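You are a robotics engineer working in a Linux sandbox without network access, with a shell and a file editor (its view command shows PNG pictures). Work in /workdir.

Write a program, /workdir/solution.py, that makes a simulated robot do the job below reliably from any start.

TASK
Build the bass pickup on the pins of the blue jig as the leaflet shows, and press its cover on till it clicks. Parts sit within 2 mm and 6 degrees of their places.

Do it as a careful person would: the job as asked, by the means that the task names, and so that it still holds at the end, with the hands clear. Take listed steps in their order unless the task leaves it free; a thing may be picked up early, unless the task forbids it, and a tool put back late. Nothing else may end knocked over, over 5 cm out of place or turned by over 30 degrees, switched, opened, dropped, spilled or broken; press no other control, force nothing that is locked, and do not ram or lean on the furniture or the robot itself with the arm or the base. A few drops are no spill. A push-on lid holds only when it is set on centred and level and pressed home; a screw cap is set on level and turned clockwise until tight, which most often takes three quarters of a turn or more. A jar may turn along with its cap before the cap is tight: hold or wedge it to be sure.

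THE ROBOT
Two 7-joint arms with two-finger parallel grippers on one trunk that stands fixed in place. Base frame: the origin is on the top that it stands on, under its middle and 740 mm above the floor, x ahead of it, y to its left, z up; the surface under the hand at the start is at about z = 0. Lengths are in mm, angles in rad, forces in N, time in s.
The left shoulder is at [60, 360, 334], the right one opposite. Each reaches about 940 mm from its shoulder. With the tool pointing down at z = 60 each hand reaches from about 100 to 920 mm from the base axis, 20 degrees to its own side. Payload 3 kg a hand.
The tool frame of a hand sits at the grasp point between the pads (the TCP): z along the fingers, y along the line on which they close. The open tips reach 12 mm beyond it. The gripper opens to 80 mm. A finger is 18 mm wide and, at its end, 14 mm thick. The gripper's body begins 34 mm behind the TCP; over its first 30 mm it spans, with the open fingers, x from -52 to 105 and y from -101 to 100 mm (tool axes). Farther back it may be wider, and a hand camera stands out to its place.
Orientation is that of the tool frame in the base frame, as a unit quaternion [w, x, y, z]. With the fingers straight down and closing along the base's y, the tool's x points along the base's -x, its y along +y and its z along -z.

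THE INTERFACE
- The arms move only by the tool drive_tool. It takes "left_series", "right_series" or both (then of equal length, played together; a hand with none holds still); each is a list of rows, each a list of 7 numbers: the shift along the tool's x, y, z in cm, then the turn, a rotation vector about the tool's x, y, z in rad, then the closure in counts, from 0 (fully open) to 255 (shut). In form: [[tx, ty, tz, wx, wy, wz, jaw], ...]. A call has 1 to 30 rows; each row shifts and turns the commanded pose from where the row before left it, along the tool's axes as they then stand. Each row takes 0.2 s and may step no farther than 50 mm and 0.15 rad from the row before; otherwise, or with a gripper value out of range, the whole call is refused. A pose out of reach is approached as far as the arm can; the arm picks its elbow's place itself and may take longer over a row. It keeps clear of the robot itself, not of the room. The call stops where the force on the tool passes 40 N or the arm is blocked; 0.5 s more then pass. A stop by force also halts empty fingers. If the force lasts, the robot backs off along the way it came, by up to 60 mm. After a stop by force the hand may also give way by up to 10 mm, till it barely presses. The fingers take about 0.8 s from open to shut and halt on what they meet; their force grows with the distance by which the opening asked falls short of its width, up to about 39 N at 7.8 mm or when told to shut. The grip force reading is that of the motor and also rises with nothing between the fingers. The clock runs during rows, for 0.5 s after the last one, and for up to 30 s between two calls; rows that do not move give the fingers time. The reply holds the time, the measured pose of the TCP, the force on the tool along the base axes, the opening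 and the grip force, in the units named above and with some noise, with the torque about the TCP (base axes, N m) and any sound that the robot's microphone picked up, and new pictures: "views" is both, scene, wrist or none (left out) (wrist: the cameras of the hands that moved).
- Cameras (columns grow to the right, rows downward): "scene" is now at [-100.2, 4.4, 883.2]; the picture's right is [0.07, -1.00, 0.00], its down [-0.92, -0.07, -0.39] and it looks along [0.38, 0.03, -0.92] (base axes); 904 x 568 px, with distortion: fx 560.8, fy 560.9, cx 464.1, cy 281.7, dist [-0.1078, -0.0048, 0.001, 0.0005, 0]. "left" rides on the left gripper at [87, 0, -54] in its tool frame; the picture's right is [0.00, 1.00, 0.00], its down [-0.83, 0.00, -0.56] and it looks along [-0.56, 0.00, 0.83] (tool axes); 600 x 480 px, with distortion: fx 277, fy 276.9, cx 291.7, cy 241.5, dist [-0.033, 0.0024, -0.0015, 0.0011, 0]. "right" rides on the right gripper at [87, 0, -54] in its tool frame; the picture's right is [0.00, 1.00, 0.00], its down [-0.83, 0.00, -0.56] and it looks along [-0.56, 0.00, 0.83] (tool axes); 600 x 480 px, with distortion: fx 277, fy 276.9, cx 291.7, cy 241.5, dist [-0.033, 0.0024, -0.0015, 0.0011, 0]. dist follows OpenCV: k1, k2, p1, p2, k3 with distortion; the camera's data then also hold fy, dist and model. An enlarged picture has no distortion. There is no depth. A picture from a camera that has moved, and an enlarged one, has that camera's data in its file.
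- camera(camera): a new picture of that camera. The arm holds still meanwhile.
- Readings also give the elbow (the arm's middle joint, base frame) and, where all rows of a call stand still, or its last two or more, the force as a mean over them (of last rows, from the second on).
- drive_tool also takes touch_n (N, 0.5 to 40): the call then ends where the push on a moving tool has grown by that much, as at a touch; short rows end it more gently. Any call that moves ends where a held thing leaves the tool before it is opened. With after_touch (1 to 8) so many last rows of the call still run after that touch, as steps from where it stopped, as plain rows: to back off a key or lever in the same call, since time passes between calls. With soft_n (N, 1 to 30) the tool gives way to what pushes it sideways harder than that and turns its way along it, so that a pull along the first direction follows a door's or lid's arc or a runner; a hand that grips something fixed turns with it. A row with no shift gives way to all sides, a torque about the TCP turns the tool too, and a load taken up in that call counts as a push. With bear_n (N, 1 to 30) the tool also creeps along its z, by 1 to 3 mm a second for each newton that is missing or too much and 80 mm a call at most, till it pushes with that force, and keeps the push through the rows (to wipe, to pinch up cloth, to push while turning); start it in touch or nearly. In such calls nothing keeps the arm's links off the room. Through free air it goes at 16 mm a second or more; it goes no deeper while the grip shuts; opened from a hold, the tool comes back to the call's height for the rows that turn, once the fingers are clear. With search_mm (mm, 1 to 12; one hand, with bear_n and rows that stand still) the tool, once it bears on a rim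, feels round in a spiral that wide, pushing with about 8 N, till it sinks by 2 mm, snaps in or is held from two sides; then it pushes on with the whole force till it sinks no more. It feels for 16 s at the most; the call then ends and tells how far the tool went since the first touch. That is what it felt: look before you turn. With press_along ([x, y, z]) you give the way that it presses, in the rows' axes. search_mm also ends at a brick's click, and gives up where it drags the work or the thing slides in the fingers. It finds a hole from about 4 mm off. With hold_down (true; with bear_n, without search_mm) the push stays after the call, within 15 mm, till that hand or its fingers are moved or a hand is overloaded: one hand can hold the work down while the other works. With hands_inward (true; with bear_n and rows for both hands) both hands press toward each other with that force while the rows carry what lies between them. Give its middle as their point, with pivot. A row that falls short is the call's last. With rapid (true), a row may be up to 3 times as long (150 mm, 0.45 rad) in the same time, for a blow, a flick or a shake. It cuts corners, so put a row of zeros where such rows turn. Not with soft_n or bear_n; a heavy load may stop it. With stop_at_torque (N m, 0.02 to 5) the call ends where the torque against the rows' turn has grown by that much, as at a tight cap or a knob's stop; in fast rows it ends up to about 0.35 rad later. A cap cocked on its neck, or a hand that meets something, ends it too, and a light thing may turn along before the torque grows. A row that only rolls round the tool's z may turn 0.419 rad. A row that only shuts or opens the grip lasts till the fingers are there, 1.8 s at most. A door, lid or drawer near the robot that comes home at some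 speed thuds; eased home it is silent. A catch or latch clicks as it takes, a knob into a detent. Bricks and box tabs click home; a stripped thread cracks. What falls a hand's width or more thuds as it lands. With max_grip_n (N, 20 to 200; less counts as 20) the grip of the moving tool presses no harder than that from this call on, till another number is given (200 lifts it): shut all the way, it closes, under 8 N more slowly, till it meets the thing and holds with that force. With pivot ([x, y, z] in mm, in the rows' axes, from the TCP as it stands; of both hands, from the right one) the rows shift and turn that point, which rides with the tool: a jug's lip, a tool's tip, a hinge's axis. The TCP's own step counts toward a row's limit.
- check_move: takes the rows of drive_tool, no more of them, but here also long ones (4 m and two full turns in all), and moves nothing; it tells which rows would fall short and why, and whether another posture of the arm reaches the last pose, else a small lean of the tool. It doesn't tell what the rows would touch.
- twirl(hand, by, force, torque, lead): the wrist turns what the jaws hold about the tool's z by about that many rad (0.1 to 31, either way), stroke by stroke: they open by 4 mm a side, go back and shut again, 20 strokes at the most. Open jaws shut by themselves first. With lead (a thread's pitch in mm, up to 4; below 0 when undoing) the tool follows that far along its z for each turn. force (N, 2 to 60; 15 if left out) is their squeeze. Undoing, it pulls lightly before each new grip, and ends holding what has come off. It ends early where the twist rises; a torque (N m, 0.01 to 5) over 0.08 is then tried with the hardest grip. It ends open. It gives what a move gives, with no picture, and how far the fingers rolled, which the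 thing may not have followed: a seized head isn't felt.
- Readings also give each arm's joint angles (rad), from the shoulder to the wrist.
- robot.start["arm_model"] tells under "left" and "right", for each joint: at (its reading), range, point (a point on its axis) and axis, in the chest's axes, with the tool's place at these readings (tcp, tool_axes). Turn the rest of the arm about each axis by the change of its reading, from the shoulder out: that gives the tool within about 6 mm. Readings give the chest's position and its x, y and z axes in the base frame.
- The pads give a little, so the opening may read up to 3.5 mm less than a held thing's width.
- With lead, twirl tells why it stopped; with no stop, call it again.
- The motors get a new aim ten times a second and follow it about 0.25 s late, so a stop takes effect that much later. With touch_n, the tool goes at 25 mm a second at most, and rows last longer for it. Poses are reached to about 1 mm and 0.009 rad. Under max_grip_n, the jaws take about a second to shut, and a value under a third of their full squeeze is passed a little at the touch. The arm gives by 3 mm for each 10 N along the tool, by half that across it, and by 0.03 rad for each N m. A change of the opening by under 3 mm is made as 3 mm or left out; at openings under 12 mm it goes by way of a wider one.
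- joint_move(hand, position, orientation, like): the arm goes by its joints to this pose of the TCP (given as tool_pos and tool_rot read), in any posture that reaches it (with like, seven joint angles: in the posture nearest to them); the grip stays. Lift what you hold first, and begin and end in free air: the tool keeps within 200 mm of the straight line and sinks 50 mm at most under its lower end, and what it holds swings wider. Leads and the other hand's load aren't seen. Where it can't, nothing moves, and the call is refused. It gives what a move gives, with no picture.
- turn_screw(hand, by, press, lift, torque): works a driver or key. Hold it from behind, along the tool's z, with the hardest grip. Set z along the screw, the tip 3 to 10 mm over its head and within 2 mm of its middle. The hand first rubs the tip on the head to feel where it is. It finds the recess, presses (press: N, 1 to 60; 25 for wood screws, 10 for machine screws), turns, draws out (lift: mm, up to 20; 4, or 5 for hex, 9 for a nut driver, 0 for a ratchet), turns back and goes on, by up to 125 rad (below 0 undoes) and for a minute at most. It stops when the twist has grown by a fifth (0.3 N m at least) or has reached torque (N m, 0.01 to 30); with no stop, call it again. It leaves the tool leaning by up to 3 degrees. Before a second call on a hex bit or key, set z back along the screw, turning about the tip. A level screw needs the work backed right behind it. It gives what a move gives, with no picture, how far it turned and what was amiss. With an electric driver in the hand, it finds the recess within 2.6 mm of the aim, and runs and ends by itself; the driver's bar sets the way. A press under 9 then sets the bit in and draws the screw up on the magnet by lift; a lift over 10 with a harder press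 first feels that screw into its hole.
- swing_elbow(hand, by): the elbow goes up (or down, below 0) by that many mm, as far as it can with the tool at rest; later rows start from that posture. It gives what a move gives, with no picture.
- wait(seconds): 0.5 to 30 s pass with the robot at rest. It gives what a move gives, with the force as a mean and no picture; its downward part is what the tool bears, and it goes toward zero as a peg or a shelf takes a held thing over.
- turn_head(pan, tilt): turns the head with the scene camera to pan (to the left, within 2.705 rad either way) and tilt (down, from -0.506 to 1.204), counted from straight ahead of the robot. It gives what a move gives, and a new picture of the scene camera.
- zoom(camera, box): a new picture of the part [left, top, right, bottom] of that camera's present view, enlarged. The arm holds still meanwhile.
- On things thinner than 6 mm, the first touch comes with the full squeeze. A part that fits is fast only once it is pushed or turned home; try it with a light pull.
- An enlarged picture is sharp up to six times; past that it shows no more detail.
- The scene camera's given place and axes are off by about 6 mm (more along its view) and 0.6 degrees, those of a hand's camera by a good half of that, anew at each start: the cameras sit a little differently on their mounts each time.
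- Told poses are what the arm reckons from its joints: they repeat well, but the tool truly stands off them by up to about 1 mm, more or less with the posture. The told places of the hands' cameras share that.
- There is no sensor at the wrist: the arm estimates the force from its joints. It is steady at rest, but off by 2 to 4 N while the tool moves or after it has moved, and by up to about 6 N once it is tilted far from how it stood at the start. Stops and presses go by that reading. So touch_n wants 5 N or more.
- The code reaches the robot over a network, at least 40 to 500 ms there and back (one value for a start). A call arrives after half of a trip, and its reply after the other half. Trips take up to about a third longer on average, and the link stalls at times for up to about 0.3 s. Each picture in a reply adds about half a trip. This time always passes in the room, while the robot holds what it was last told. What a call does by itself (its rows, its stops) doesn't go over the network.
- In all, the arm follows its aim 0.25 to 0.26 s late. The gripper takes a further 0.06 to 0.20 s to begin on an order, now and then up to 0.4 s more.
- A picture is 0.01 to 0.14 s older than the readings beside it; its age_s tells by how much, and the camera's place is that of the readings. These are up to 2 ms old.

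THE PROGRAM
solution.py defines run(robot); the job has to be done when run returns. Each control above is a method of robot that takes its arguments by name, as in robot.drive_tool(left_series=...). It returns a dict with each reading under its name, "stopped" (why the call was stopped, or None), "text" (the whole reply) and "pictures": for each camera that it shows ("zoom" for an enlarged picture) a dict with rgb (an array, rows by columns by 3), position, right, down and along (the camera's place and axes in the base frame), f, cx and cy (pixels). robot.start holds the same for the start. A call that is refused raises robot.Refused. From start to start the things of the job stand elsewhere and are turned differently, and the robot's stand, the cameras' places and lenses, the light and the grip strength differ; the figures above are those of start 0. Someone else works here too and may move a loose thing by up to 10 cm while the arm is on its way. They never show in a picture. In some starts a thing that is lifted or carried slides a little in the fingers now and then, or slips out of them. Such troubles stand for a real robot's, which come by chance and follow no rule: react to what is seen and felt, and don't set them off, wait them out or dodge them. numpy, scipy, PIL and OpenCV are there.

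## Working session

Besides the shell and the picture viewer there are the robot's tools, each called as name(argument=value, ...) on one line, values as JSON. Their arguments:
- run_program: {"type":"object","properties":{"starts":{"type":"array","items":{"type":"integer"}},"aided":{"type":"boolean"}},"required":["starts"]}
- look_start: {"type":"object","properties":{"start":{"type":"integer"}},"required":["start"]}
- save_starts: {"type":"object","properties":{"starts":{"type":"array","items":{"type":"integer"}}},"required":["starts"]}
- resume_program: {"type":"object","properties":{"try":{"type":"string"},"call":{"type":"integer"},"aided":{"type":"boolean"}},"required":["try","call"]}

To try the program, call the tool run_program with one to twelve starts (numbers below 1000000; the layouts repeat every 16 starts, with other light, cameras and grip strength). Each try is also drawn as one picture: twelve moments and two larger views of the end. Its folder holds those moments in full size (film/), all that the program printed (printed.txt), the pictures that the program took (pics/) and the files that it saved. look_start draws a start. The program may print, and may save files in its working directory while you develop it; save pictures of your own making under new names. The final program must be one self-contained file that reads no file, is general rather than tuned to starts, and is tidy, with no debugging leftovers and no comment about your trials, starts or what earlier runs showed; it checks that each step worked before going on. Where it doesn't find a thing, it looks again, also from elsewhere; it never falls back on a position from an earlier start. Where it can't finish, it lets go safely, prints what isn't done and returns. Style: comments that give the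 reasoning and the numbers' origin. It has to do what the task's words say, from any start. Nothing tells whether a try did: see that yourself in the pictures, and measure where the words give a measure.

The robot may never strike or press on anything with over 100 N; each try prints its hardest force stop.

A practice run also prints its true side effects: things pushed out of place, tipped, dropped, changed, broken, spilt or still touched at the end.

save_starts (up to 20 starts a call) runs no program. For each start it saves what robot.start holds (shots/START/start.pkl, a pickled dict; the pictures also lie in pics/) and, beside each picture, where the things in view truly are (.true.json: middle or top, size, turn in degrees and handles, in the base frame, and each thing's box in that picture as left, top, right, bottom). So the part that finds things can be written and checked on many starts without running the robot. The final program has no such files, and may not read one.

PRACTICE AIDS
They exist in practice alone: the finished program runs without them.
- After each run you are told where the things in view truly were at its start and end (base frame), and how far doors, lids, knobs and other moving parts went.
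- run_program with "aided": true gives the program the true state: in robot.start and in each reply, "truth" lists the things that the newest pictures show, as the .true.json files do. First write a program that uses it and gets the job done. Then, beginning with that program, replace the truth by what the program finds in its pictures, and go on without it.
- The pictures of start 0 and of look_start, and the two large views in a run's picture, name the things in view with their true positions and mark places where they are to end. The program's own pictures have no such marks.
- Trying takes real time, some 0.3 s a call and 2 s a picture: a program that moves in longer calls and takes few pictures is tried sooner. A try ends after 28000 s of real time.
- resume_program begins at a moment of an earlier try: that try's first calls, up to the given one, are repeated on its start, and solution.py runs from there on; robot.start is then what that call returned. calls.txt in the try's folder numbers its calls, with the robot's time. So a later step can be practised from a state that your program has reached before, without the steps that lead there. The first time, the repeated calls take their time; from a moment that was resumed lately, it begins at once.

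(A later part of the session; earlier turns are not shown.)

```bash
cd /workdir && cat dev/parts/60_motion.py dev/parts/70_plan.py
```

```text
# ---------------------------------------------------------------- moving an arm
class Setback(Exception):
    """A step did not work out; the job goes on from what a new look shows."""


# Where the robot says a hand camera rides, in the tool's axes.
CAMERA = pose((86.65, 0, -53.65), (0, 0, 90 * DEG)) @ pose(turn=(-34.2 * DEG, 0, 0))
# Folded up over its own side of the table, an arm hides little and is out of the other's way.
PARKED = np.array([0, -0.5, 0, 2.3, 0, 1.34, 0])
SELF_GAP, HOVER = 20.0, 40.0
# The most that each joint turns in one joint_move (rad), so that it keeps to the checked route.
STRIDES = np.array([0.8, 0.8, 0.8, 0.8, 1.2, 1.2, 2.5])
RANDOM = np.random.default_rng(0)


class Arm:
    """One arm with its hand, its camera, and what it holds."""

    def __init__(self, robot, side, room, readings):
        self.robot, self.side, self.room, self.readings = robot, side, room, readings
        self.model = Kinematics(side, robot.start)
        self.other = None
        self.aim = self.tool              # the commanded pose, from which the next row counts
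        self.opening = 80.0               # as commanded
        self.mount = np.eye(4)            # from the told camera to the true one
        self.clicked = False              # a click was heard since the last thing was taken up
        self.held = self.hold = self.span = None   # a thing, its pose in the tool's axes, the opening on it

    def read(self, name):
        return np.array(self.readings[f"{self.side}_{name}"], float)

    @property
    def tool(self):
        return pose(self.read("tool_pos"), Rotation.from_quat(np.roll(self.read("tool_rot"), -1)).as_rotvec())

    @property
    def joints(self):
        return self.read("joint angles")

    @property
    def width(self):
        return float(self.read("gripper_width"))

    @property
    def parked(self):
        return abs(self.joints - PARKED).max() < 0.05

    def note(self, reply):
        self.readings.update(reply)
        self.clicked |= any(line.startswith("heard") and ("snap" in line or "click" in line)
                            for line in reply["text"].splitlines())
        thing = self.held
        if thing:
            thing.at = self.tool @ self.hold
            if self.width < self.span - 2.5:
                self.held, self.aim = None, self.tool
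                self.room.things.remove(thing)
                raise Setback(f"the {thing.shape.name} slipped out of the fingers")
        return reply

    def take_up(self, thing):
        self.held, self.hold, self.span, self.clicked = thing, inverse(self.tool) @ thing.at, self.width, False

    def let_go(self, play):
        """Open by so much more than the part's width; the pads have given by about 1 mm."""
        self.held = None
        self.set_opening(self.span + 1 + play)

    # ---- straight moves
    def rows(self, legs):
        """Rows through legs of (pose, mm a row); a row turns by 0.004 rad for each of those mm."""
        rows, at, jaw = [], self.aim, round(255 * (1 - self.opening / 80))
        for goal, pace in legs:
            shift, turn = goal[:3, 3] - at[:3, 3], between(at, goal)[3:]
            count = max(1, int(np.ceil(max(np.linalg.norm(shift) / pace,
                                           np.linalg.norm(turn) / min(0.14, 0.01 * pace)) - 0.01)))
            for i in range(count):
                local = shift @ (at @ pose(turn=turn * i / count))[:3, :3]
                rows.append([*(local / count / 10).tolist(), *(turn / count).tolist(), jaw])
            at = goal
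        return rows

    def drive(self, *legs, **options):
        """Move along the legs. The reply's "stopped" tells whether something ended it early."""
        rows, path = self.rows(legs), [self.aim] + [goal for goal, _ in legs]
        for first in range(0, len(rows), 30):
            reply = self.note(self.robot.drive_tool(**{self.side + "_series": rows[first:first + 30]}, **options))
            if reply["stopped"]:
                break
        # After a touch the next row counts from the path, as far along as the tool got; after
        # any other stop or a press, from where the tool is.
        self.aim, tool = path[-1], self.tool
        if "row's line" in (reply["stopped"] or ""):
            line = [blend(a, b, share) for a, b in zip(path, path[1:]) for share in np.linspace(0, 1, 200)]
            self.aim = min(line, key=lambda at: np.linalg.norm(at[:3, 3] - tool[:3, 3]))
        elif reply["stopped"] or "bear_n" in options:
            self.aim = tool
        return reply

    def rise(self):
        """Straight up by HOVER, gently at first."""
        if self.drive((shifted(self.aim, z=6), 3), (shifted(self.aim, z=HOVER), 12))["stopped"]:
            raise Setback("the hand is caught")

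    def can_drive(self, *poses):
        text = self.robot.check_move(**{self.side + "_series": self.rows([(p, 40) for p in poses])})["text"]
        return "fall short" not in text

    def set_opening(self, opening):
        self.opening = float(np.clip(opening, 0, 80))
        if abs(self.opening - self.width) > 1:
            self.drive((self.aim, 1))

    # ---- postures and paths
    def self_gaps(self, joints, other_joints):
        return self.model.clearance(joints, np.hstack(self.other.model.spheres(other_joints))[0])

    def tool_boxes(self):
        boxes = finger_boxes(self.width)
        if self.held:
            corners = self.held.corners(self.hold)
            boxes = np.vstack([boxes, [[corners.min(0), corners.max(0)]]])
        return boxes

    def room_gaps(self, joints, solids):
        return solids.ball_gaps(np.hstack(self.model.spheres(joints)[1:]))

    def strain(self, joints):
        """How awkward postures are: the robot steers its rows toward an upright elbow, and cannot
        follow them well near the end of a joint."""
        return (abs(joints[:, 2]) + 0.6 * abs(joints[:, 4]) + 0.15 * abs(joints[:, 0])
                + 6 * np.maximum(0.3 - self.model.slack(joints), 0))

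    def best_postures(self, poses, solids):
        """Clear postures for a series of nearby poses, each next to the one before, and their
        cost; None if there are none."""
        chain = cost = None
        for at in poses:
            joints = self.model.postures(at)
            if len(joints):
                own = self.self_gaps(joints, PARKED)
                joints, own = joints[own > SELF_GAP], own[own > SELF_GAP]
            if len(joints):
                room = self.room_gaps(joints, solids)
                extra = self.strain(joints) + 0.05 * np.maximum(45 - own, 0) + 0.1 * np.maximum(12 - room, 0)
                joints, extra = joints[room > 3], extra[room > 3]
            if not len(joints):
                return None
            if chain is None:
                chain, cost = joints[:, None], extra
                continue
            change = abs(joints[:, None] - chain[:, -1]).max(2)
            total = cost + np.where(change < 0.6, change, np.inf)
            chain, cost = np.concatenate([chain[total.argmin(1)], joints[:, None]], 1), total.min(1) + extra
        return (chain[cost.argmin()], cost.min() / len(poses)) if np.isfinite(cost.min()) else None

    def margins(self, joints, solids):
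        """By how much each posture is clearer than a passing arm needs to be: (postures, 3)."""
        origins, axes = self.model.frames(joints)
        tools = np.tile(np.eye(4), (len(joints), 1, 1))
        tools[:, :3, :3], tools[:, :3, 3] = axes[6], origins[6]
        return np.c_[self.self_gaps(joints, self.other.joints) - SELF_GAP - 10,
                     self.room_gaps(joints, solids) - 20,
                     solids.box_gaps(tools, self.tool_boxes()) - 15]

    def route(self, goal, refused):
        """A short chain of postures to the goal whose straight joint moves are clear: a lazy
        search through the two ends lifted, and more and more postures drawn round them."""
        # Kept 15 mm over a floor at 15, the hand also clears parts that were moved unseen.
        solids, start = self.room.solids(self.held, floor=15), self.joints
        nodes = [start, goal]
        for end, lift in itertools.product((start, goal), (35, 100)):
            near = self.model.postures(shifted(self.model.tool(end), z=lift))
            if len(near):
                nodes.append(near[abs(near - end).max(1).argmin()])
        # An end may be closer to things than a passing arm should be; no closer, then, near it.
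        allowed = np.minimum(self.margins(np.array([start, goal]), solids), 0) - 1
        known = {}

        def clear(a, b):
            if not any(abs(np.r_[a, b] - move).max() < 0.1 for move in refused):
                line = np.linspace(a, b, int(abs(b - a).max() / 0.04) + 2)
                near = np.clip(2 - 3 * abs(line[:, None] - np.array([start, goal])).max(2), 0, 1)
                return (self.margins(line, solids) > (near[..., None] * allowed).min(1)).all()

        for spread in (0, 0.2, 0.4, 0.6, 0.9):
            if spread:
                drawn = RANDOM.dirichlet((0.6, 0.6, 0.6), 60) @ [start, goal, PARKED]
                drawn = np.clip(drawn + spread * RANDOM.normal(size=drawn.shape), *(self.model.limits.T + (0.1, -0.1)).T)
                nodes += list(drawn[(self.margins(drawn, solids) > 0).all(1)][:25])
            lengths = 0.3 + np.linalg.norm((np.array(nodes)[:, None] - nodes) * (2, 2, 1.5, 2, 1, 1, 0.5), axis=2)
            for _ in range(150):
                for (i, j), good in known.items():
                    lengths[i, j] *= bool(good)
                before = dijkstra(lengths, indices=0, return_predecessors=True)[1]
                if before[1] < 0:
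                    break
                path = [1]
                while path[0]:
                    path.insert(0, before[path[0]])
                for i, j in zip(path, path[1:]):
                    if (i, j) not in known:
                        known[i, j] = clear(nodes[i], nodes[j])
                    if not known[i, j]:
                        break
                else:
                    return [nodes[i] for i in path[1:]]
        raise Setback("no clear way for the arm")

    def travel(self, goal):
        """Go to a posture by the joints. joint_move knows nothing of the room and picks its own
        way, so it gets short pieces of a checked route."""
        refused = []
        while abs(goal - self.joints).max() > 0.03 and len(refused) < 7:
            try:
                for node in self.route(goal, refused):
                    start = self.joints
                    for joints in np.linspace(start, node, int((abs(node - start) / STRIDES).max()) + 2)[1:]:
                        self.joint_move(joints)
                return
            except self.robot.Refused:
                refused.append(np.r_[start, node])
        if len(refused) == 7:
            raise Setback("the robot finds no way there")

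    def joint_move(self, joints):
        goal = self.model.tool(joints)
        reply = self.note(self.robot.joint_move(
            hand=self.side, position=goal[:3, 3].tolist(), like=joints.tolist(),
            orientation=np.roll(Rotation.from_matrix(goal[:3, :3]).as_quat(), 1).tolist()))
        self.aim = self.tool if reply["stopped"] else goal
        if reply["stopped"]:
            raise Setback(f"the arm was stopped on its way: {reply['stopped']}")

    # ---- the hand's camera
    def look(self, points, border=8.0):
        """An enlarged view of these points and border mm round them."""
        camera = self.tool @ CAMERA @ self.mount
        local = apply(inverse(camera), points)
        local[:, 2] = np.maximum(local[:, 2], 10)
        lens = self.robot.start["pictures"][self.side]
        size = np.array(lens["rgb"].shape[1::-1])
        uv, pad = local[:, :2] / local[:, 2:] * lens["f"] + (lens["cx"], lens["cy"]), border * lens["f"] / local[:, 2:]
        low, high = (uv - pad).min(0), (uv + pad).max(0)
        # Past six times a picture gains nothing.
        span = size * np.clip(((high - low) / size).max(), 1 / 6, 1)
        corner = np.clip((low + high - span) / 2, 0, size - span)
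        picture = self.robot.zoom(camera=self.side, box=[*corner.tolist(), *(corner + span).tolist()])["pictures"]["zoom"]
        # The picture's axes are told more finely than the tool's; its place is taken from the
        # tool's, so that both share one error.
        camera = told_camera(picture)
        camera[:3, 3] = self.read("tool_pos") + camera[:3, :3] @ CAMERA[:3, :3].T @ CAMERA[:3, 3]
        view = View(picture, camera @ self.mount)
        view.tool = camera @ inverse(CAMERA)
        return view

# ---------------------------------------------------------------- choosing how to take a part
# Where a part goes: place is in the axes of the thing it sits on. Its underside is entry mm over
# that place when it can first meet a rim. On its way there the fingertips are tips mm over its
# underside, and at one of the offsets from its middle.
Seat = namedtuple("Seat", "shape base place entry tips offsets")
# A way to get at a thing: the tool's pose on it, the width that the pads meet there (0 where the
# shut fingertips press on its top), and the opening on the way down.
Grip = namedtuple("Grip", "bias tool width opening")
# A grip, the arm and its posture HOVER mm above, and the pose that the thing is to be brought to.
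Move = namedtuple("Move", "cost thing grip arm posture goal seated", defaults=[False])
# The width that the pads meet, and where along a part they may. Only the baseplate's end posts
# are high enough to grip.
GRIPS = {PLATE: (52.4, (38, -38)), SPACER: (6.8, (0, 20, -20, 37, -37)),
         MAGNET: (13.2, (0, 20, -20, 35, -35)), COIL: (23.7, (0, 19, -19, 32, -32)),
         POLE: (9.4, (0, 3.5, -3.5, 5.5, -5.5)), COVER: (57.2, (0, 20, -20, 38, -38))}


def fingertips(ground, yaw, offset, tips, lean):
    """The tool's pose with the fingertips' lowest edge tips mm over a level pose, and offset mm
    from it on the side away from the camera. A leaning pad grips near its low corner."""
    corner = -np.clip(lean / (30 * DEG), -1, 1) * 6
    height = tips + (9 - abs(corner)) * abs(np.sin(lean))
    return ground @ flat(0, 0, yaw) @ hand_pose((offset, 0, height), 0, lean) @ pose((-corner, 0, -TIP))


def hand_is_clear(tools, solids):
    """A quick test of the gripper's body alone against the room and the robot's fixed parts."""
    balls = np.array([np.c_[apply(tool, LINKS[6][:, :3]), LINKS[6][:, 3]] for tool in tools])
    return (solids.ball_gaps(balls) > 3) & (gaps(balls, np.vstack([MAST, BASES])) > SELF_GAP)


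class Planner:
    """Finds the next move for a part: straight to its seat if an upright grip serves at both
    ends, else first to an open spot, carried or, where no grip fits, dragged."""

    def __init__(self, room, arms):
        self.room, self.arms = room, arms
        self.spots = np.zeros((0, 2))     # where the table was seen to be bare
        self.failed = []                  # tool poses at which something went wrong
        self.ghosts = []                  # things that a close look did not bear out

    def doubted(self, thing):
        return sum(ghost.shape is thing.shape and apart(ghost.at, thing.at) < 12 for ghost in self.ghosts)

    def failures_at(self, thing):
        return sum(np.hypot(*(tool[:2, 3] - thing.middle[:2])) < 10 + thing.shape.size[0] / 2 for tool in self.failed)

    def penalty(self, tool):
        return 2 * sum(apart(tool, failed) < 10 and np.linalg.norm(between(tool, failed)[3:]) < 0.5
                       for failed in self.failed)

    def grips(self, thing, heights, offsets, leans, yaws=(0, 180)):
        """The grips that have room, best first."""
        ground, solids, found = thing.ground, self.room.solids(thing), []
        if thing.shape is POLE and thing.upright:
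            # Any side will do; close by another thing, only those in line with that one.
            near = min((t for t in self.room.things if t.shape is not POLE),
                       key=lambda t: Solids([(t.at, t.shape.boxes, 0)]).box_gaps(thing.at, POLE.boxes)[0])
            ground, yaws = flat(*ground[:2, 3], yaw_of(near.at), ground[2, 3]), np.arange(0, 360, 22.5)
        ways = list(itertools.product(yaws, offsets, heights, leans))
        tools = [fingertips(ground, yaw * DEG, offset, tips, lean * DEG) for yaw, offset, tips, lean in ways]
        for (yaw, offset, tips, lean), tool, clear in zip(ways, tools, hand_is_clear(tools, solids)):
            end_on = not thing.upright and yaw % 180
            width = POLE.size[2] if end_on else GRIPS[thing.shape][0]
            # The fingers come down 1.5 to 4 mm wide of each side.
            down = [shifted(tool, z=z) for z in (0, 10, 20)]
            gap = clear and not (end_on and offset) and solids.box_gaps(down, finger_boxes(width, width + 3)).min()
            if gap > 1:
                # A part that reaches toward the camera is seen better.
                bias = (abs(offset) - offset / 3) / thing.shape.size[0] + abs(lean * DEG) + 0.2 * max(5 - gap, 0)
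                bias += 0.03 * (tips - min(heights)) + bool(end_on) + self.penalty(tool)
                found.append(Grip(bias, tool, width, width + 3 + min(2 * (gap - 1), 5)))
        return sorted(found, key=lambda grip: grip.bias)

    def reach(self, arm, tool, solids):
        """The posture above a tool pose from which the arm gets down to it, and its cost."""
        found = arm.best_postures([tool, shifted(tool, z=HOVER)], solids)
        return (found[0][1], found[1]) if found else (None, np.inf)

    def best_move(self, thing, grips, goals):
        """The cheapest move by either arm, or None. goals(move, hold) gives a further cost and a
        pose for the thing when it is held so."""
        solids, moves, best = self.room.solids(thing), [], None
        for grip, arm in itertools.product(grips[:120], self.arms):
            posture, cost = self.reach(arm, grip.tool, solids) if len(moves) < 32 else (None, 0)
            if posture is not None:
                cost += grip.bias + 0.25 * min(abs(posture - arm.joints).max(), 2) + 0.3 * arm.parked
                moves.append(Move(cost, thing, grip, arm, posture, None))
        for move in sorted(moves, key=lambda m: m.cost):
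            if not best or move.cost < best.cost:
                extra, goal = goals(move, inverse(move.grip.tool) @ thing.at)
                if goal is not None and (not best or move.cost + extra < best.cost):
                    best = move._replace(cost=move.cost + extra, goal=goal)
        return best

    def seat_grips(self, thing, seat):
        return self.grips(thing, [seat.tips], seat.offsets, [0])

    def to_seat(self, thing, seat):
        solids, known = self.room.solids(thing), {}

        def goals(move, hold):
            # Every part fits either way round, and a pole with any turn about its axis.
            spun = yaw_of(hand_pose((0, 0, 0), 0) @ hold) if thing.shape is POLE else 0
            ways = []
            for yaw in (0, np.pi):
                goal = seat.base.at @ pose(seat.place) @ flat(0, 0, yaw + spun)
                tool = goal @ inverse(hold)
                key = move.arm, *np.round(tool[:3], 1).ravel()
                if key not in known:
                    known[key] = self.reach(move.arm, shifted(tool, z=seat.entry / 2), solids)
                above, cost = known[key]
                if above is not None:
                    ways.append((1.5 * cost + 0.1 * abs(above - move.posture).max() + self.penalty(tool), goal))
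            return min(ways, key=lambda way: way[0], default=(0, None))

        move = thing.upright and self.best_move(thing, self.seat_grips(thing, seat), goals)
        return move and move._replace(seated=True)

    def open_spot(self, arm, posture, thing, hold, rest):
        """A pose for a held thing, resting as given on an open spot that this arm reaches; or None."""
        solids = self.room.solids(thing)
        balls = np.c_[self.spots, np.tile((5, thing.shape.size.max() / 2), (len(self.spots), 1))]
        room = self.room.solids(thing, floor=-200).ball_gaps(balls[:, None])
        # Both arms work best midway between the robot and the leaflets. A lying pole needs room
        # for a hand that leans low over it.
        awkward = np.hypot(*(self.spots - (310, 0.2 * arm.model.shoulder[1])).T) + np.maximum(self.spots[:, 0] - 350, 0)
        order = np.argsort(awkward + 6 * np.maximum((40 if rest[2, 2] ** 2 > 0.5 else 110) - room, 0))
        for spot in self.spots[order[room[order] > 20]][:24:3]:
            ways = []
            for yaw in np.arange(0, 360, 30) * DEG:
                goal = flat(*spot, yaw) @ rest
                tool = goal @ inverse(hold)
                if hand_is_clear([tool], solids)[0] and solids.box_gaps(tool, finger_boxes(0, 30))[0] > 3:
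                    above, cost = self.reach(arm, tool, solids)
                    if above is not None:
                        ways.append((cost + 0.1 * abs(above - posture).max() + self.penalty(tool), goal))
            if ways:
                return min(ways, key=lambda way: way[0])[1]
        return None

    def carried(self, thing, _=None):
        """A move by any grip to an open spot."""
        heights = [3.5] if thing.shape is not POLE else [8, 16] if thing.upright else [1.5]
        grips = self.grips(thing, heights, GRIPS[thing.shape][1], (0, 15, -15, 30, -28, 45, 55),
                           (0, 180) if thing.upright else (0, 90, 180, 270))
        rest = LEVEL if thing.upright else LYING
        return self.best_move(thing, grips, lambda move, hold: (0, self.open_spot(move.arm, move.posture, thing, hold, rest)))

    def stood_up(self, thing, _=None):
        """The gripper's body keeps off the table from a lean of -33 degrees to one of 51. Taken at
        one and set down at the other, a lying pole is 6 degrees from upright; it stands up to 17."""
        def goals(move, hold):
            turned = hand_pose((0, 0, 0), 0, -33 * DEG) @ hold
            low_end = apply(turned, [(0, 0, 0), (0, 0, POLE.size[2])])
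            x, y, z = low_end[low_end[:, 2].argmin()]
            return 0, self.open_spot(move.arm, move.posture, thing, hold, shifted(turned, -x, -y, 0.4 - z))

        return not thing.upright and self.best_move(thing, self.grips(thing, [1.0], [5], [51]), goals)

    def dragged(self, thing, seat):
        """A move that presses the shut fingertips on a part's top and slides it to where a grip fits.
        That takes the gripper's short side, not its long one, near whatever was in the way."""
        if thing.shape in (POLE, PLATE):
            return None
        solids, start, grips = self.room.solids(thing), thing.at, []
        for yaw, lean, offset in itertools.product((90, 105, 75, 270, 285, 255), (0, -8, -16, -25), (0, -4)):
            tool = fingertips(thing.ground, yaw * DEG, offset * (not lean), thing.shape.size[2], lean * DEG)
            if hand_is_clear([tool], solids)[0] and solids.box_gaps(tool, finger_boxes(0))[0] > 1:
                grips.append(Grip(0.1 * abs(lean) + 0.02 * abs(yaw % 180 - 90) - 0.05 * offset + self.penalty(tool), tool, 0, 0))
        tight = min(solids.box_gaps(shifted(start, z=3), thing.shape.boxes)[0] - 0.5, 4)

        def goals(move, hold):
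            for far, way, turn in sorted(itertools.product(range(20, 150, 15), range(-75, 80, 15), (0, 20, -20)),
                                         key=lambda slide: slide[0] + 0.3 * abs(slide[1]) + 0.5 * abs(slide[2])):
                step = -far * np.array([np.cos(way * DEG), np.sin(way * DEG)])
                path = [shifted(start @ flat(0, 0, turn * DEG * share), *(step * share)) for share in np.linspace(0, 1, far // 6)]
                tools = [at @ inverse(hold) for at in path]
                if (solids.box_gaps([shifted(at, z=3) for at in path], thing.shape.boxes).min() > tight
                        and solids.box_gaps(tools, finger_boxes(0)).min() > 1 and hand_is_clear(tools, solids).all()):
                    # It may lag behind the fingers, so a grip has to fit 10 mm short of the end, too.
                    fits = True
                    for thing.at in (path[-1], shifted(path[-1], *-10 * unit(step))):
                        fits = fits and self.seat_grips(thing, seat)
                    thing.at = start
                    if fits and move.arm.best_postures(tools[::3], solids):
                        return 0, path[-1]
            return 0, None

        return self.best_move(thing, sorted(grips, key=lambda grip: grip.bias)[:3], goals)

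    def next_move(self, seat):
        """The next move toward getting a part onto this seat."""
        # The nearest go first, which clears the way to the others; those that gave trouble last.
        things = sorted(self.room.loose(seat.shape),
                        key=lambda t: apart(t.at, seat.base.at) + 1000 * (self.failures_at(t) + self.doubted(t)))
        if not things:
            raise Setback(f"no loose {seat.shape.name} is in sight")
        for thing in things:
            for way in (self.to_seat, self.stood_up, self.carried, self.dragged):
                move = way(thing, seat)
                if move:
                    return move
        for thing in sorted(self.room.loose(*GRIPS), key=lambda t: apart(t.at, things[0].at)):
            move = thing not in things and apart(thing.at, things[0].at) < 150 and self.carried(thing)
            if move:
                return move
        raise Setback(f"no grip fits the {seat.shape.name}")
```

```bash
cd /workdir && cat dev/parts/75_eyes.py dev/parts/80_job.py
```

```text
# ---------------------------------------------------------------- keeping track of the room
# What lies about, big things first: what is found hides and rules out what is looked for later.
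COUNTS = {JIG: 1, BLOCK: 1, COVER: 1, PLATE: 1, COIL: 2, MAGNET: 1, SPACER: 2, POLE: 8}
TABLE = (-20, -1000), (680, 520)


def patch(xs, ys):
    """The corners of a rectangle on the table."""
    return np.array([(x, y, 0) for x in xs for y in ys], float)


class Eyes:
    """Keeps the room up to date: roughly by the scene camera, finely by the hands' cameras."""

    def __init__(self, robot, room, arms, planner):
        self.robot, self.room, self.arms, self.planner = robot, room, arms, planner
        self.scene = np.eye(4)            # from the told scene camera to the true one, in plan
        self.doubt = 25.0                 # 6 mm and 0.6 degrees, twice over, seen from 900 mm
        lens = robot.start["pictures"]["scene"]
        eye, along = np.array(lens["position"]), np.array(lens["along"])
        self.centre = (eye - along * eye[2] / along[2])[:2]   # of the work: where the head looks

    def hiders(self, arm, view, *but):
        return self.room.hiders(*but) + [(view.tool, finger_boxes(arm.width))]

    def calibrate(self, arm):
        """Find where the hand's camera truly sits, from how it sees its own open fingers."""
        fingers = OpenFingers()
        points = fingers.outline(None)[0]
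        views = [arm.look(apply(arm.tool, points[points[:, 1] * side > 0]), 9) for side in SIDES]
        for view in views:
            view.pose, view.eye = CAMERA, CAMERA[:3, 3]
        guesses = [np.mean([sweep(fingers, pose((0, 0, z)), view, [], 10, 0) for view in views], 0)
                   for z in np.linspace(-7.5, 7.5, 7)]
        at, support = best_fit(fingers, guesses, (4, 4, 4, 0.35, 0.35, 0.35), views, (), 1.2)
        if support < 0.6:
            raise Setback(f"the {arm.side} camera does not make out its fingers")
        arm.mount = inverse(CAMERA) @ inverse(at) @ CAMERA

    # ---- from afar
    def scene_view(self, points=None):
        lens = self.robot.start["pictures"]["scene"]
        size, centre = np.array(lens["rgb"].shape[1::-1]), np.array([lens["cx"], lens["cy"]])
        low, high = size * 0, size
        if points is not None:
            ray = (View(lens, self.scene @ told_camera(lens)).pixels(points) - centre) / lens["f"]
            uv = centre + ray * lens["f"] * (1 + lens["dist"][0] * np.minimum((ray ** 2).sum(1, keepdims=True), 1.5))
            low, high = np.clip(uv.min(0), 0, size - 60), np.clip(uv.max(0), 60, size)
        picture = self.robot.zoom(camera="scene", box=[*low.tolist(), *high.tolist()])["pictures"]["zoom"]
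        return View(picture, self.scene @ told_camera(picture))

    def map(self, views, hiders=()):
        spheres = [MAST[:12], BASES] + [np.hstack(arm.model.spheres(arm.joints))[0] for arm in self.arms]
        return Map(views, *TABLE, self.centre, np.vstack(spheres), hiders)

    def maps(self):
        """The table as the scene camera sees it; then, for what the arms' bases hide from that
        one, as each hand sees it when it looks back at its base, and when it looks ahead."""
        for arm in self.arms:
            arm.travel(PARKED)
        tiles = [patch(xs, self.centre[1] + np.array(ys))
                 for xs in ((-10, 320), (280, 610)) for ys in ((-540, -30), (-110, 400))]
        table = self.map([self.scene_view(points) for points in tiles + [None]])
        self.room.fixtures = [(at, boxes, doubt + self.doubt) for at, boxes, doubt in table.fixtures()]
        self.planner.spots = table.spots()
        yield table
        for (turn, bands), arm in itertools.product(((-np.pi, ((-20, 230), (190, 440))), (0, ((350, 620),))), self.arms):
            arm.set_opening(80)
            arm.travel(PARKED + np.eye(7)[6] * turn)
            views = [arm.look(patch(xs, arm.model.shoulder[1] + np.array(ys)), 0)
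                     for xs in bands for ys in ((-350, -90), (-130, 130), (90, 350))]
            table = self.map(views, [(views[0].tool, finger_boxes(80))])
            arm.travel(PARKED)
            yield table

    def survey(self, counts):
        """Find the loose things anew. One that a close look did not bear out is kept as something
        to steer round, but the search goes on as if it were missing."""
        before, things = self.room.things, [t for t in self.room.things if t.at[2, 3] > 10 or t.fitted]

        def missing():
            return {shape: count - sum(t.shape is shape and not self.planner.doubted(t) for t in things)
                    for shape, count in counts.items()}

        for table in self.maps():
            wanted = missing()
            for thing in self.planner.ghosts:
                wanted[thing.shape] += wanted[thing.shape] > 0
            things += table.find(wanted, things)
            # What is not made out stays where it was last seen, unless the table is bare there.
            for thing in before:
                if missing().get(thing.shape, 0) > 0 and not (table.is_bare(thing.middle) or any(map(thing.overlaps, things))):
                    things.append(thing)
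            self.room.things, before = things, []
            if max(missing().values()) <= 0:
                break
        # A part's own place is a spot, too, once it is lifted.
        self.planner.spots = np.vstack([self.planner.spots] + [t.middle[:2] for t in self.room.loose(*GRIPS) if t.at[2, 3] < 10])

    def find_jig(self):
        """Find the jig and measure it by hand; the difference corrects the scene camera."""
        self.survey({JIG: 1})
        if not self.room.things:
            raise Setback("the jig is not in sight")
        jig = self.room.things[0]
        seen, arm = jig.ground, self.view_from_side(jig.ground, 60)
        for radius in (40, 4):
            view = arm.look(jig.corners(), radius)
            if not jig.measure(view, self.hiders(arm, view, jig), radius, 3 * DEG):
                raise Setback("the jig does not show from close by")
        jig.fitted = True
        self.scene, self.doubt = flat(0, 0, 0, -jig.at[2, 3]) @ jig.ground @ inverse(seen) @ flat(0, 0, 0, seen[2, 3]), 0.0
        self.centre = jig.at[:2, 3]
        return jig

    # ---- from close by
    def view_from_side(self, ground, tips):
        """Bring a hand over a level pose with its camera beside it, where heights show best."""
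        solids, ways = self.room.solids(), []
        for arm, yaw in itertools.product(self.arms, (90, 270, 55, 125, 235, 305)):
            posture, cost = self.planner.reach(arm, fingertips(ground, yaw * DEG, -15, tips, 0), solids)
            if posture is not None:
                ways.append((cost + 0.3 * abs(posture - arm.joints).max() + 2 * arm.parked + 2 * bool(yaw % 90), arm, posture))
        if not ways:
            raise Setback("no hand gets a view of the jig")
        _, arm, posture = min(ways, key=lambda way: way[0])
        arm.other.travel(PARKED)
        arm.set_opening(80)
        arm.travel(posture)
        return arm

    def examine(self, arm, thing):
        """Measure a loose thing from above it, and with it those round it."""
        view, rough = arm.look(thing.corners(), 30), thing.middle
        if not thing.measure(view, self.hiders(arm, view, thing), 11, 6 * DEG):
            self.room.things.remove(thing)
            self.planner.ghosts.append(thing)
            raise Setback(f"the {thing.shape.name} is not where it was seen")
        error, thing.exact = (thing.middle - rough)[:2] * (not thing.exact), True
        near = [t for t in self.room.things if not (t.exact or t.fitted) and apart(t.at, thing.at) < 60 + t.shape.size[0]]
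        if near:
            view = arm.look(np.vstack([t.corners() for t in near]), 6)
        for other in near:
            other.at = shifted(other.at, *error * (np.hypot(*error) < 6))
            if view.shows(other.corners()).mean() > 0.7:
                other.exact = other.measure(view, self.hiders(arm, view, other), 6, 3 * DEG)

    def check_hold(self, arm):
        """Measure the held part in the fingers. It can slide along the pads and turn between them."""
        thing = arm.held
        view = arm.look(thing.corners(), 8)
        hiders, round_ = self.hiders(arm, view, thing), thing.shape is POLE
        at, support = fit(thing.shape, view.tool @ arm.hold, (1.5, 1.5, 0.6, 1, 1, 0.01) if round_ else (1.5, 1, 0.6, 1, 0.25, 1),
                          [view], hiders, 1.2)
        if support < 0.8:
            slides = itertools.product((0, -2.5, 2.5, -5, 5), (0, 2.5, 5), (0, -4, 4, -8, 8))
            guesses = [view.tool @ pose((x, 0, 8 + z), (0, turn * DEG, 0)) @ pose((0, 0, -8)) @ arm.hold for x, z, turn in slides]
            slid = best_fit(thing.shape, guesses, (2, 2, 2, 3, 3, 0.01) if round_ else (3, 1, 2, 1, 3, 1), [view], hiders, 2.0)
            at, support = slid if slid[1] > support + 0.08 else (at, support)
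        if support < 0.55:
            raise Setback(f"the {thing.shape.name} does not show in the fingers")
        arm.hold = inverse(view.tool) @ at
        thing.at = arm.tool @ arm.hold

    def check_base(self, arm, base, *but):
        """Measure what a part goes on. All that sits on the jig moves with it, since the looks
        differ by the errors of arm and camera."""
        view = arm.look(base.corners(), 6)
        hiders = self.hiders(arm, view, base, *but)
        guess = sweep(base.shape, base.ground, view, hiders, 3, DEG)
        at, support = fit(base.shape, guess, (3, 3, 0.7, 0.2, 0.2, 2), [view], hiders, 0.8)
        if support < 0.55:
            raise Setback(f"the {base.shape.name} does not show on the jig")
        change = at @ inverse(base.at)
        for thing in self.room.things:
            if thing.fitted:
                thing.at = change @ thing.at

    def check_seat(self, thing, seat, place):
        """Measure a part that was let go over its place. Whether it sits there."""
        thing.at = seat.base.at @ place
        arm = self.view_from_side(seat.base.ground, 15)
        self.check_base(arm, seat.base)
        goal = seat.base.at @ place
        view = arm.look(np.vstack([thing.corners(goal), thing.corners(shifted(goal, z=seat.entry))]), 5)
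        hiders = self.hiders(arm, view, thing)
        doubt = (0.3, 0.3, 2, 1, 1, 0.01) if thing.shape is POLE else (0.6, 0.3, 1.5, 1, 2, 0.3)
        thing.at, support = fit(thing.shape, goal, doubt, [view], hiders, 1.2)
        if support < 0.8:
            guesses = [goal] + [shifted(goal, z=z) for z in np.arange(2, seat.entry + 2, 2)]
            thing.at, support = best_fit(thing.shape, guesses, doubt, [view], hiders, 2.0)
        if support < 0.55:
            self.room.things.remove(thing)
            raise Setback(f"the {thing.shape.name} does not show at its place")
        off = between(goal, thing.at)
        return abs(off[:3]).max() < 1.3 and abs(off[3:]).max() < (4 if thing.shape is POLE else 2.5) * DEG
# ---------------------------------------------------------------- the job
# Where to try again when a part meets a rim: mm along and across it, about its play in the seat.
NUDGES = ((0, 0), (0, 0), (0.7, 0), (-0.7, 0), (0, 0.5), (0, -0.5), (1.4, 0), (-1.4, 0))
ROUNDS = 8


class Unfinished(Exception):
    """A step failed in every round."""


class Job:
    """Builds the pickup part by part, with one arm at a time."""

    def __init__(self, robot):
        self.room, readings = Room(), dict(robot.start)
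        self.arms = [Arm(robot, side, self.room, readings) for side in ("right", "left")]
        self.arms[0].other, self.arms[1].other = self.arms[::-1]
        self.planner = Planner(self.room, self.arms)
        self.eyes = Eyes(robot, self.room, self.arms, self.planner)
        self.stale = True                 # the table has to be looked over before the next move

    def build(self):
        """The leaflet's steps. The places follow from the parts' sizes."""
        # Until the leaflets are seen, the hands keep out of the room that they may take.
        self.room.fixtures = [(LEVEL, np.array([[(450, -900, 0), (900, 900, 270)]]), 0)]
        for arm in self.arms:
            self.insist(f"setting up the {arm.side} arm", self.set_up, arm)
        jig = self.insist("finding the jig", self.eyes.find_jig)
        plate = self.fit_part(Seat(PLATE, jig, (0, 0, 19.3), entry=9, tips=4, offsets=[-38]))
        for side in SIDES:
            self.fit_part(Seat(SPACER, plate, (0, side * 20.95, 1.9), entry=12.5, tips=3.6, offsets=[0, 20, -20]))
        self.fit_part(Seat(MAGNET, plate, (0, 0, 1.9), entry=12.5, tips=5, offsets=[0, 20, -20]))
        # One finger of the second coil comes down over the first, so that coil is held higher.
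        coils = [self.fit_part(Seat(COIL, plate, (0, -ROW_Y, 9.8), entry=4.6, tips=6, offsets=[0, 19, -19])),
                 self.fit_part(Seat(COIL, plate, (0, ROW_Y, 9.8), entry=13, tips=10, offsets=[0, 19, -19]))]
        for coil, x in itertools.product(coils, POLE_XS):
            self.fit_part(Seat(POLE, coil, (x, 0, -5), entry=18, tips=17, offsets=GRIPS[POLE][1]))
        self.fit_part(Seat(COVER, plate, (0, 0, 1.9), entry=27, tips=8, offsets=[0]))

    def insist(self, what, step, *details):
        """Repeat a step till it gives a result, from cleared hands after each setback."""
        troubled = False
        for _ in range(ROUNDS):
            try:
                if troubled:
                    self.clear_hands()
                troubled, result = False, step(*details)
                if result:
                    return result
            except Setback as why:
                print(f"{what}: {why}")
                troubled = self.stale = True
        raise Unfinished(what)

    def set_up(self, arm):
        arm.drive((shifted(arm.aim, z=max(0, 350 - arm.aim[2, 3])), 40))
        arm.travel(PARKED)
        self.eyes.calibrate(arm)
        return True

    def fit_part(self, seat):
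        thing = self.insist(f"fitting the {seat.shape.name}", self.make_move, seat)
        print(f"the {seat.shape.name} is fitted")
        return thing

    def make_move(self, seat):
        """One move toward filling a seat. Gives the part once it sits there."""
        if self.stale:
            self.eyes.survey(COUNTS)
            self.stale = False
        move = self.planner.next_move(seat)
        try:
            move = self.approach(move, seat)
            if not move.grip.width:
                return self.drag(move)
            self.take(move)
            return self.insert(move, seat) if move.seated else self.put_down(move.arm, move.goal)
        except Setback:
            self.planner.failed.append(move.grip.tool)
            raise

    # ---- getting hold of a part
    def approach(self, move, seat):
        """Bring a hand over a part and look at it, till the best move starts from right there."""
        for _ in range(5):
            arm, last = move.arm, move
            arm.other.travel(PARKED)
            arm.set_opening(80)
            arm.travel(move.posture)
            self.eyes.examine(arm, move.thing)
            move = self.planner.next_move(seat)
            if move.thing is last.thing and move.arm is arm:
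                arm.travel(move.posture)
                return move
        raise Setback("each look changes the plan")

    def come_down(self, move):
        """Lower the fingers from the hover to the grip, feeling for anything in their way."""
        arm, tool = move.arm, move.grip.tool
        arm.opening = move.grip.opening
        arm.drive((shifted(tool, z=HOVER), 10), (shifted(tool, z=HOVER), 10))
        if not arm.can_drive(tool):
            raise Setback("the arm cannot get down to it")
        arm.drive((shifted(tool, z=6), 5), (tool, 3), touch_n=8)
        if np.linalg.norm(between(tool, arm.tool)[:3]) > 2:
            raise Setback("the fingers met something on their way down")

    def take(self, move):
        arm = move.arm
        self.come_down(move)
        arm.set_opening(0)
        # The pads give, so the opening reads up to 3.5 mm less than the width.
        if not -3.5 < arm.width - move.grip.width < 1.5:
            arm.set_opening(max(move.grip.opening, arm.width + 5))
            raise Setback(f"the fingers did not close on the {move.thing.shape.name}")
        arm.take_up(move.thing)
        arm.rise()

    def drag(self, move):
        """Press on a part's top with about 5 N (1.5 mm of the arm's give) and slide it."""
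        arm = move.arm
        self.come_down(move)
        start, end = (shifted(at @ inverse(move.thing.at) @ move.grip.tool, z=-1.5) for at in (move.thing.at, move.goal))
        reply = arm.drive((start, 1), (start, 1), (end, 4))
        arm.rise()
        # Whether the part came along shows only in a new look; if not, the next try differs.
        self.planner.failed.append(move.grip.tool)
        self.stale = True
        if reply["stopped"]:
            raise Setback("the drag was stopped")

    # ---- getting rid of it
    def carry(self, arm, goal):
        """Bring the held part to HOVER mm over a pose, and see how it lies in the fingers then."""
        posture, _ = self.planner.reach(arm, goal @ inverse(arm.hold), self.room.solids(arm.held))
        if posture is None:
            raise Setback("the arm cannot bring it there")
        arm.travel(posture)

    def put_down(self, arm, goal):
        thing = arm.held
        self.carry(arm, goal)
        tool = goal @ inverse(arm.hold)
        arm.drive((shifted(tool, z=8), 5), (shifted(tool, z=-0.7), 1.5), touch_n=8)
        arm.let_go(12)
        arm.rise()
        thing.exact = False
        if thing.shape is POLE and abs(thing.at[2, 2]) > 0.7:
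            thing.at = flat(*thing.middle[:2])

    def insert(self, move, seat):
        """Lower the held part into its seat, as far as the fingers have room, and let it go."""
        arm, thing, base = move.arm, move.thing, seat.base
        place, play = inverse(base.at) @ move.goal, 5.0
        self.carry(arm, shifted(move.goal, z=seat.entry / 2))
        for nudge in NUDGES:
            self.eyes.check_hold(arm)
            self.eyes.check_base(arm, base)
            goal = base.at @ place @ flat(0, 0, -yaw_of(place)) @ flat(*nudge, yaw_of(place))
            tool, heights = goal @ inverse(arm.hold), np.arange(0, seat.entry, 0.25)
            room = self.room.solids(thing).box_gaps([shifted(tool, z=z) for z in heights],
                                                    finger_boxes(move.grip.width, move.grip.width + play))
            low = heights[np.argmax(room > min(0.4, room.max() - 0.01))]
            arm.drive((shifted(tool, z=seat.entry + 15), 5), (shifted(tool, z=seat.entry + 2), 4),
                      (shifted(tool, z=low), 1.5), touch_n=12)
            if thing.at[2, 3] - goal[2, 3] < low + (4.5 if thing.shape is COVER else 1.6):
                break
            arm.rise()
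        else:
            raise Setback(f"the {thing.shape.name} does not go in")
        if thing.shape is COVER:
            arm.drive(*[(arm.aim, 1)] * 12, bear_n=28)
        arm.let_go(play)
        arm.rise()
        if thing.shape is COVER and not arm.clicked:
            raise Setback("the cover did not click")
        if not self.eyes.check_seat(thing, seat, place):
            raise Setback(f"the {thing.shape.name} does not sit at its place")
        thing.fitted = True
        return thing

    def clear_hands(self):
        """Lift the hands away, and put what they hold on an open spot."""
        for arm in self.arms:
            if arm.tool[2, 3] < 90:
                arm.rise()
            if arm.held:
                rest = LEVEL if abs(arm.held.at[2, 2]) > 0.7 else LYING
                goal = self.planner.open_spot(arm, arm.joints, arm.held, arm.hold, rest)
                if goal is None:
                    raise Setback(f"there is no room to put the {arm.held.shape.name} down")
                self.put_down(arm, goal)
        for arm in self.arms:
            arm.travel(PARKED)


def run(robot):
    job = Job(robot)
    try:
        job.build()
        print("the pickup is built and its cover has clicked")
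    except Unfinished as step:
        print(f"not done: {step}, and the steps after it")
    try:
        job.insist("clearing the hands", lambda: job.clear_hands() or True)
    except Unfinished as step:
        print(f"not done: {step}")
```

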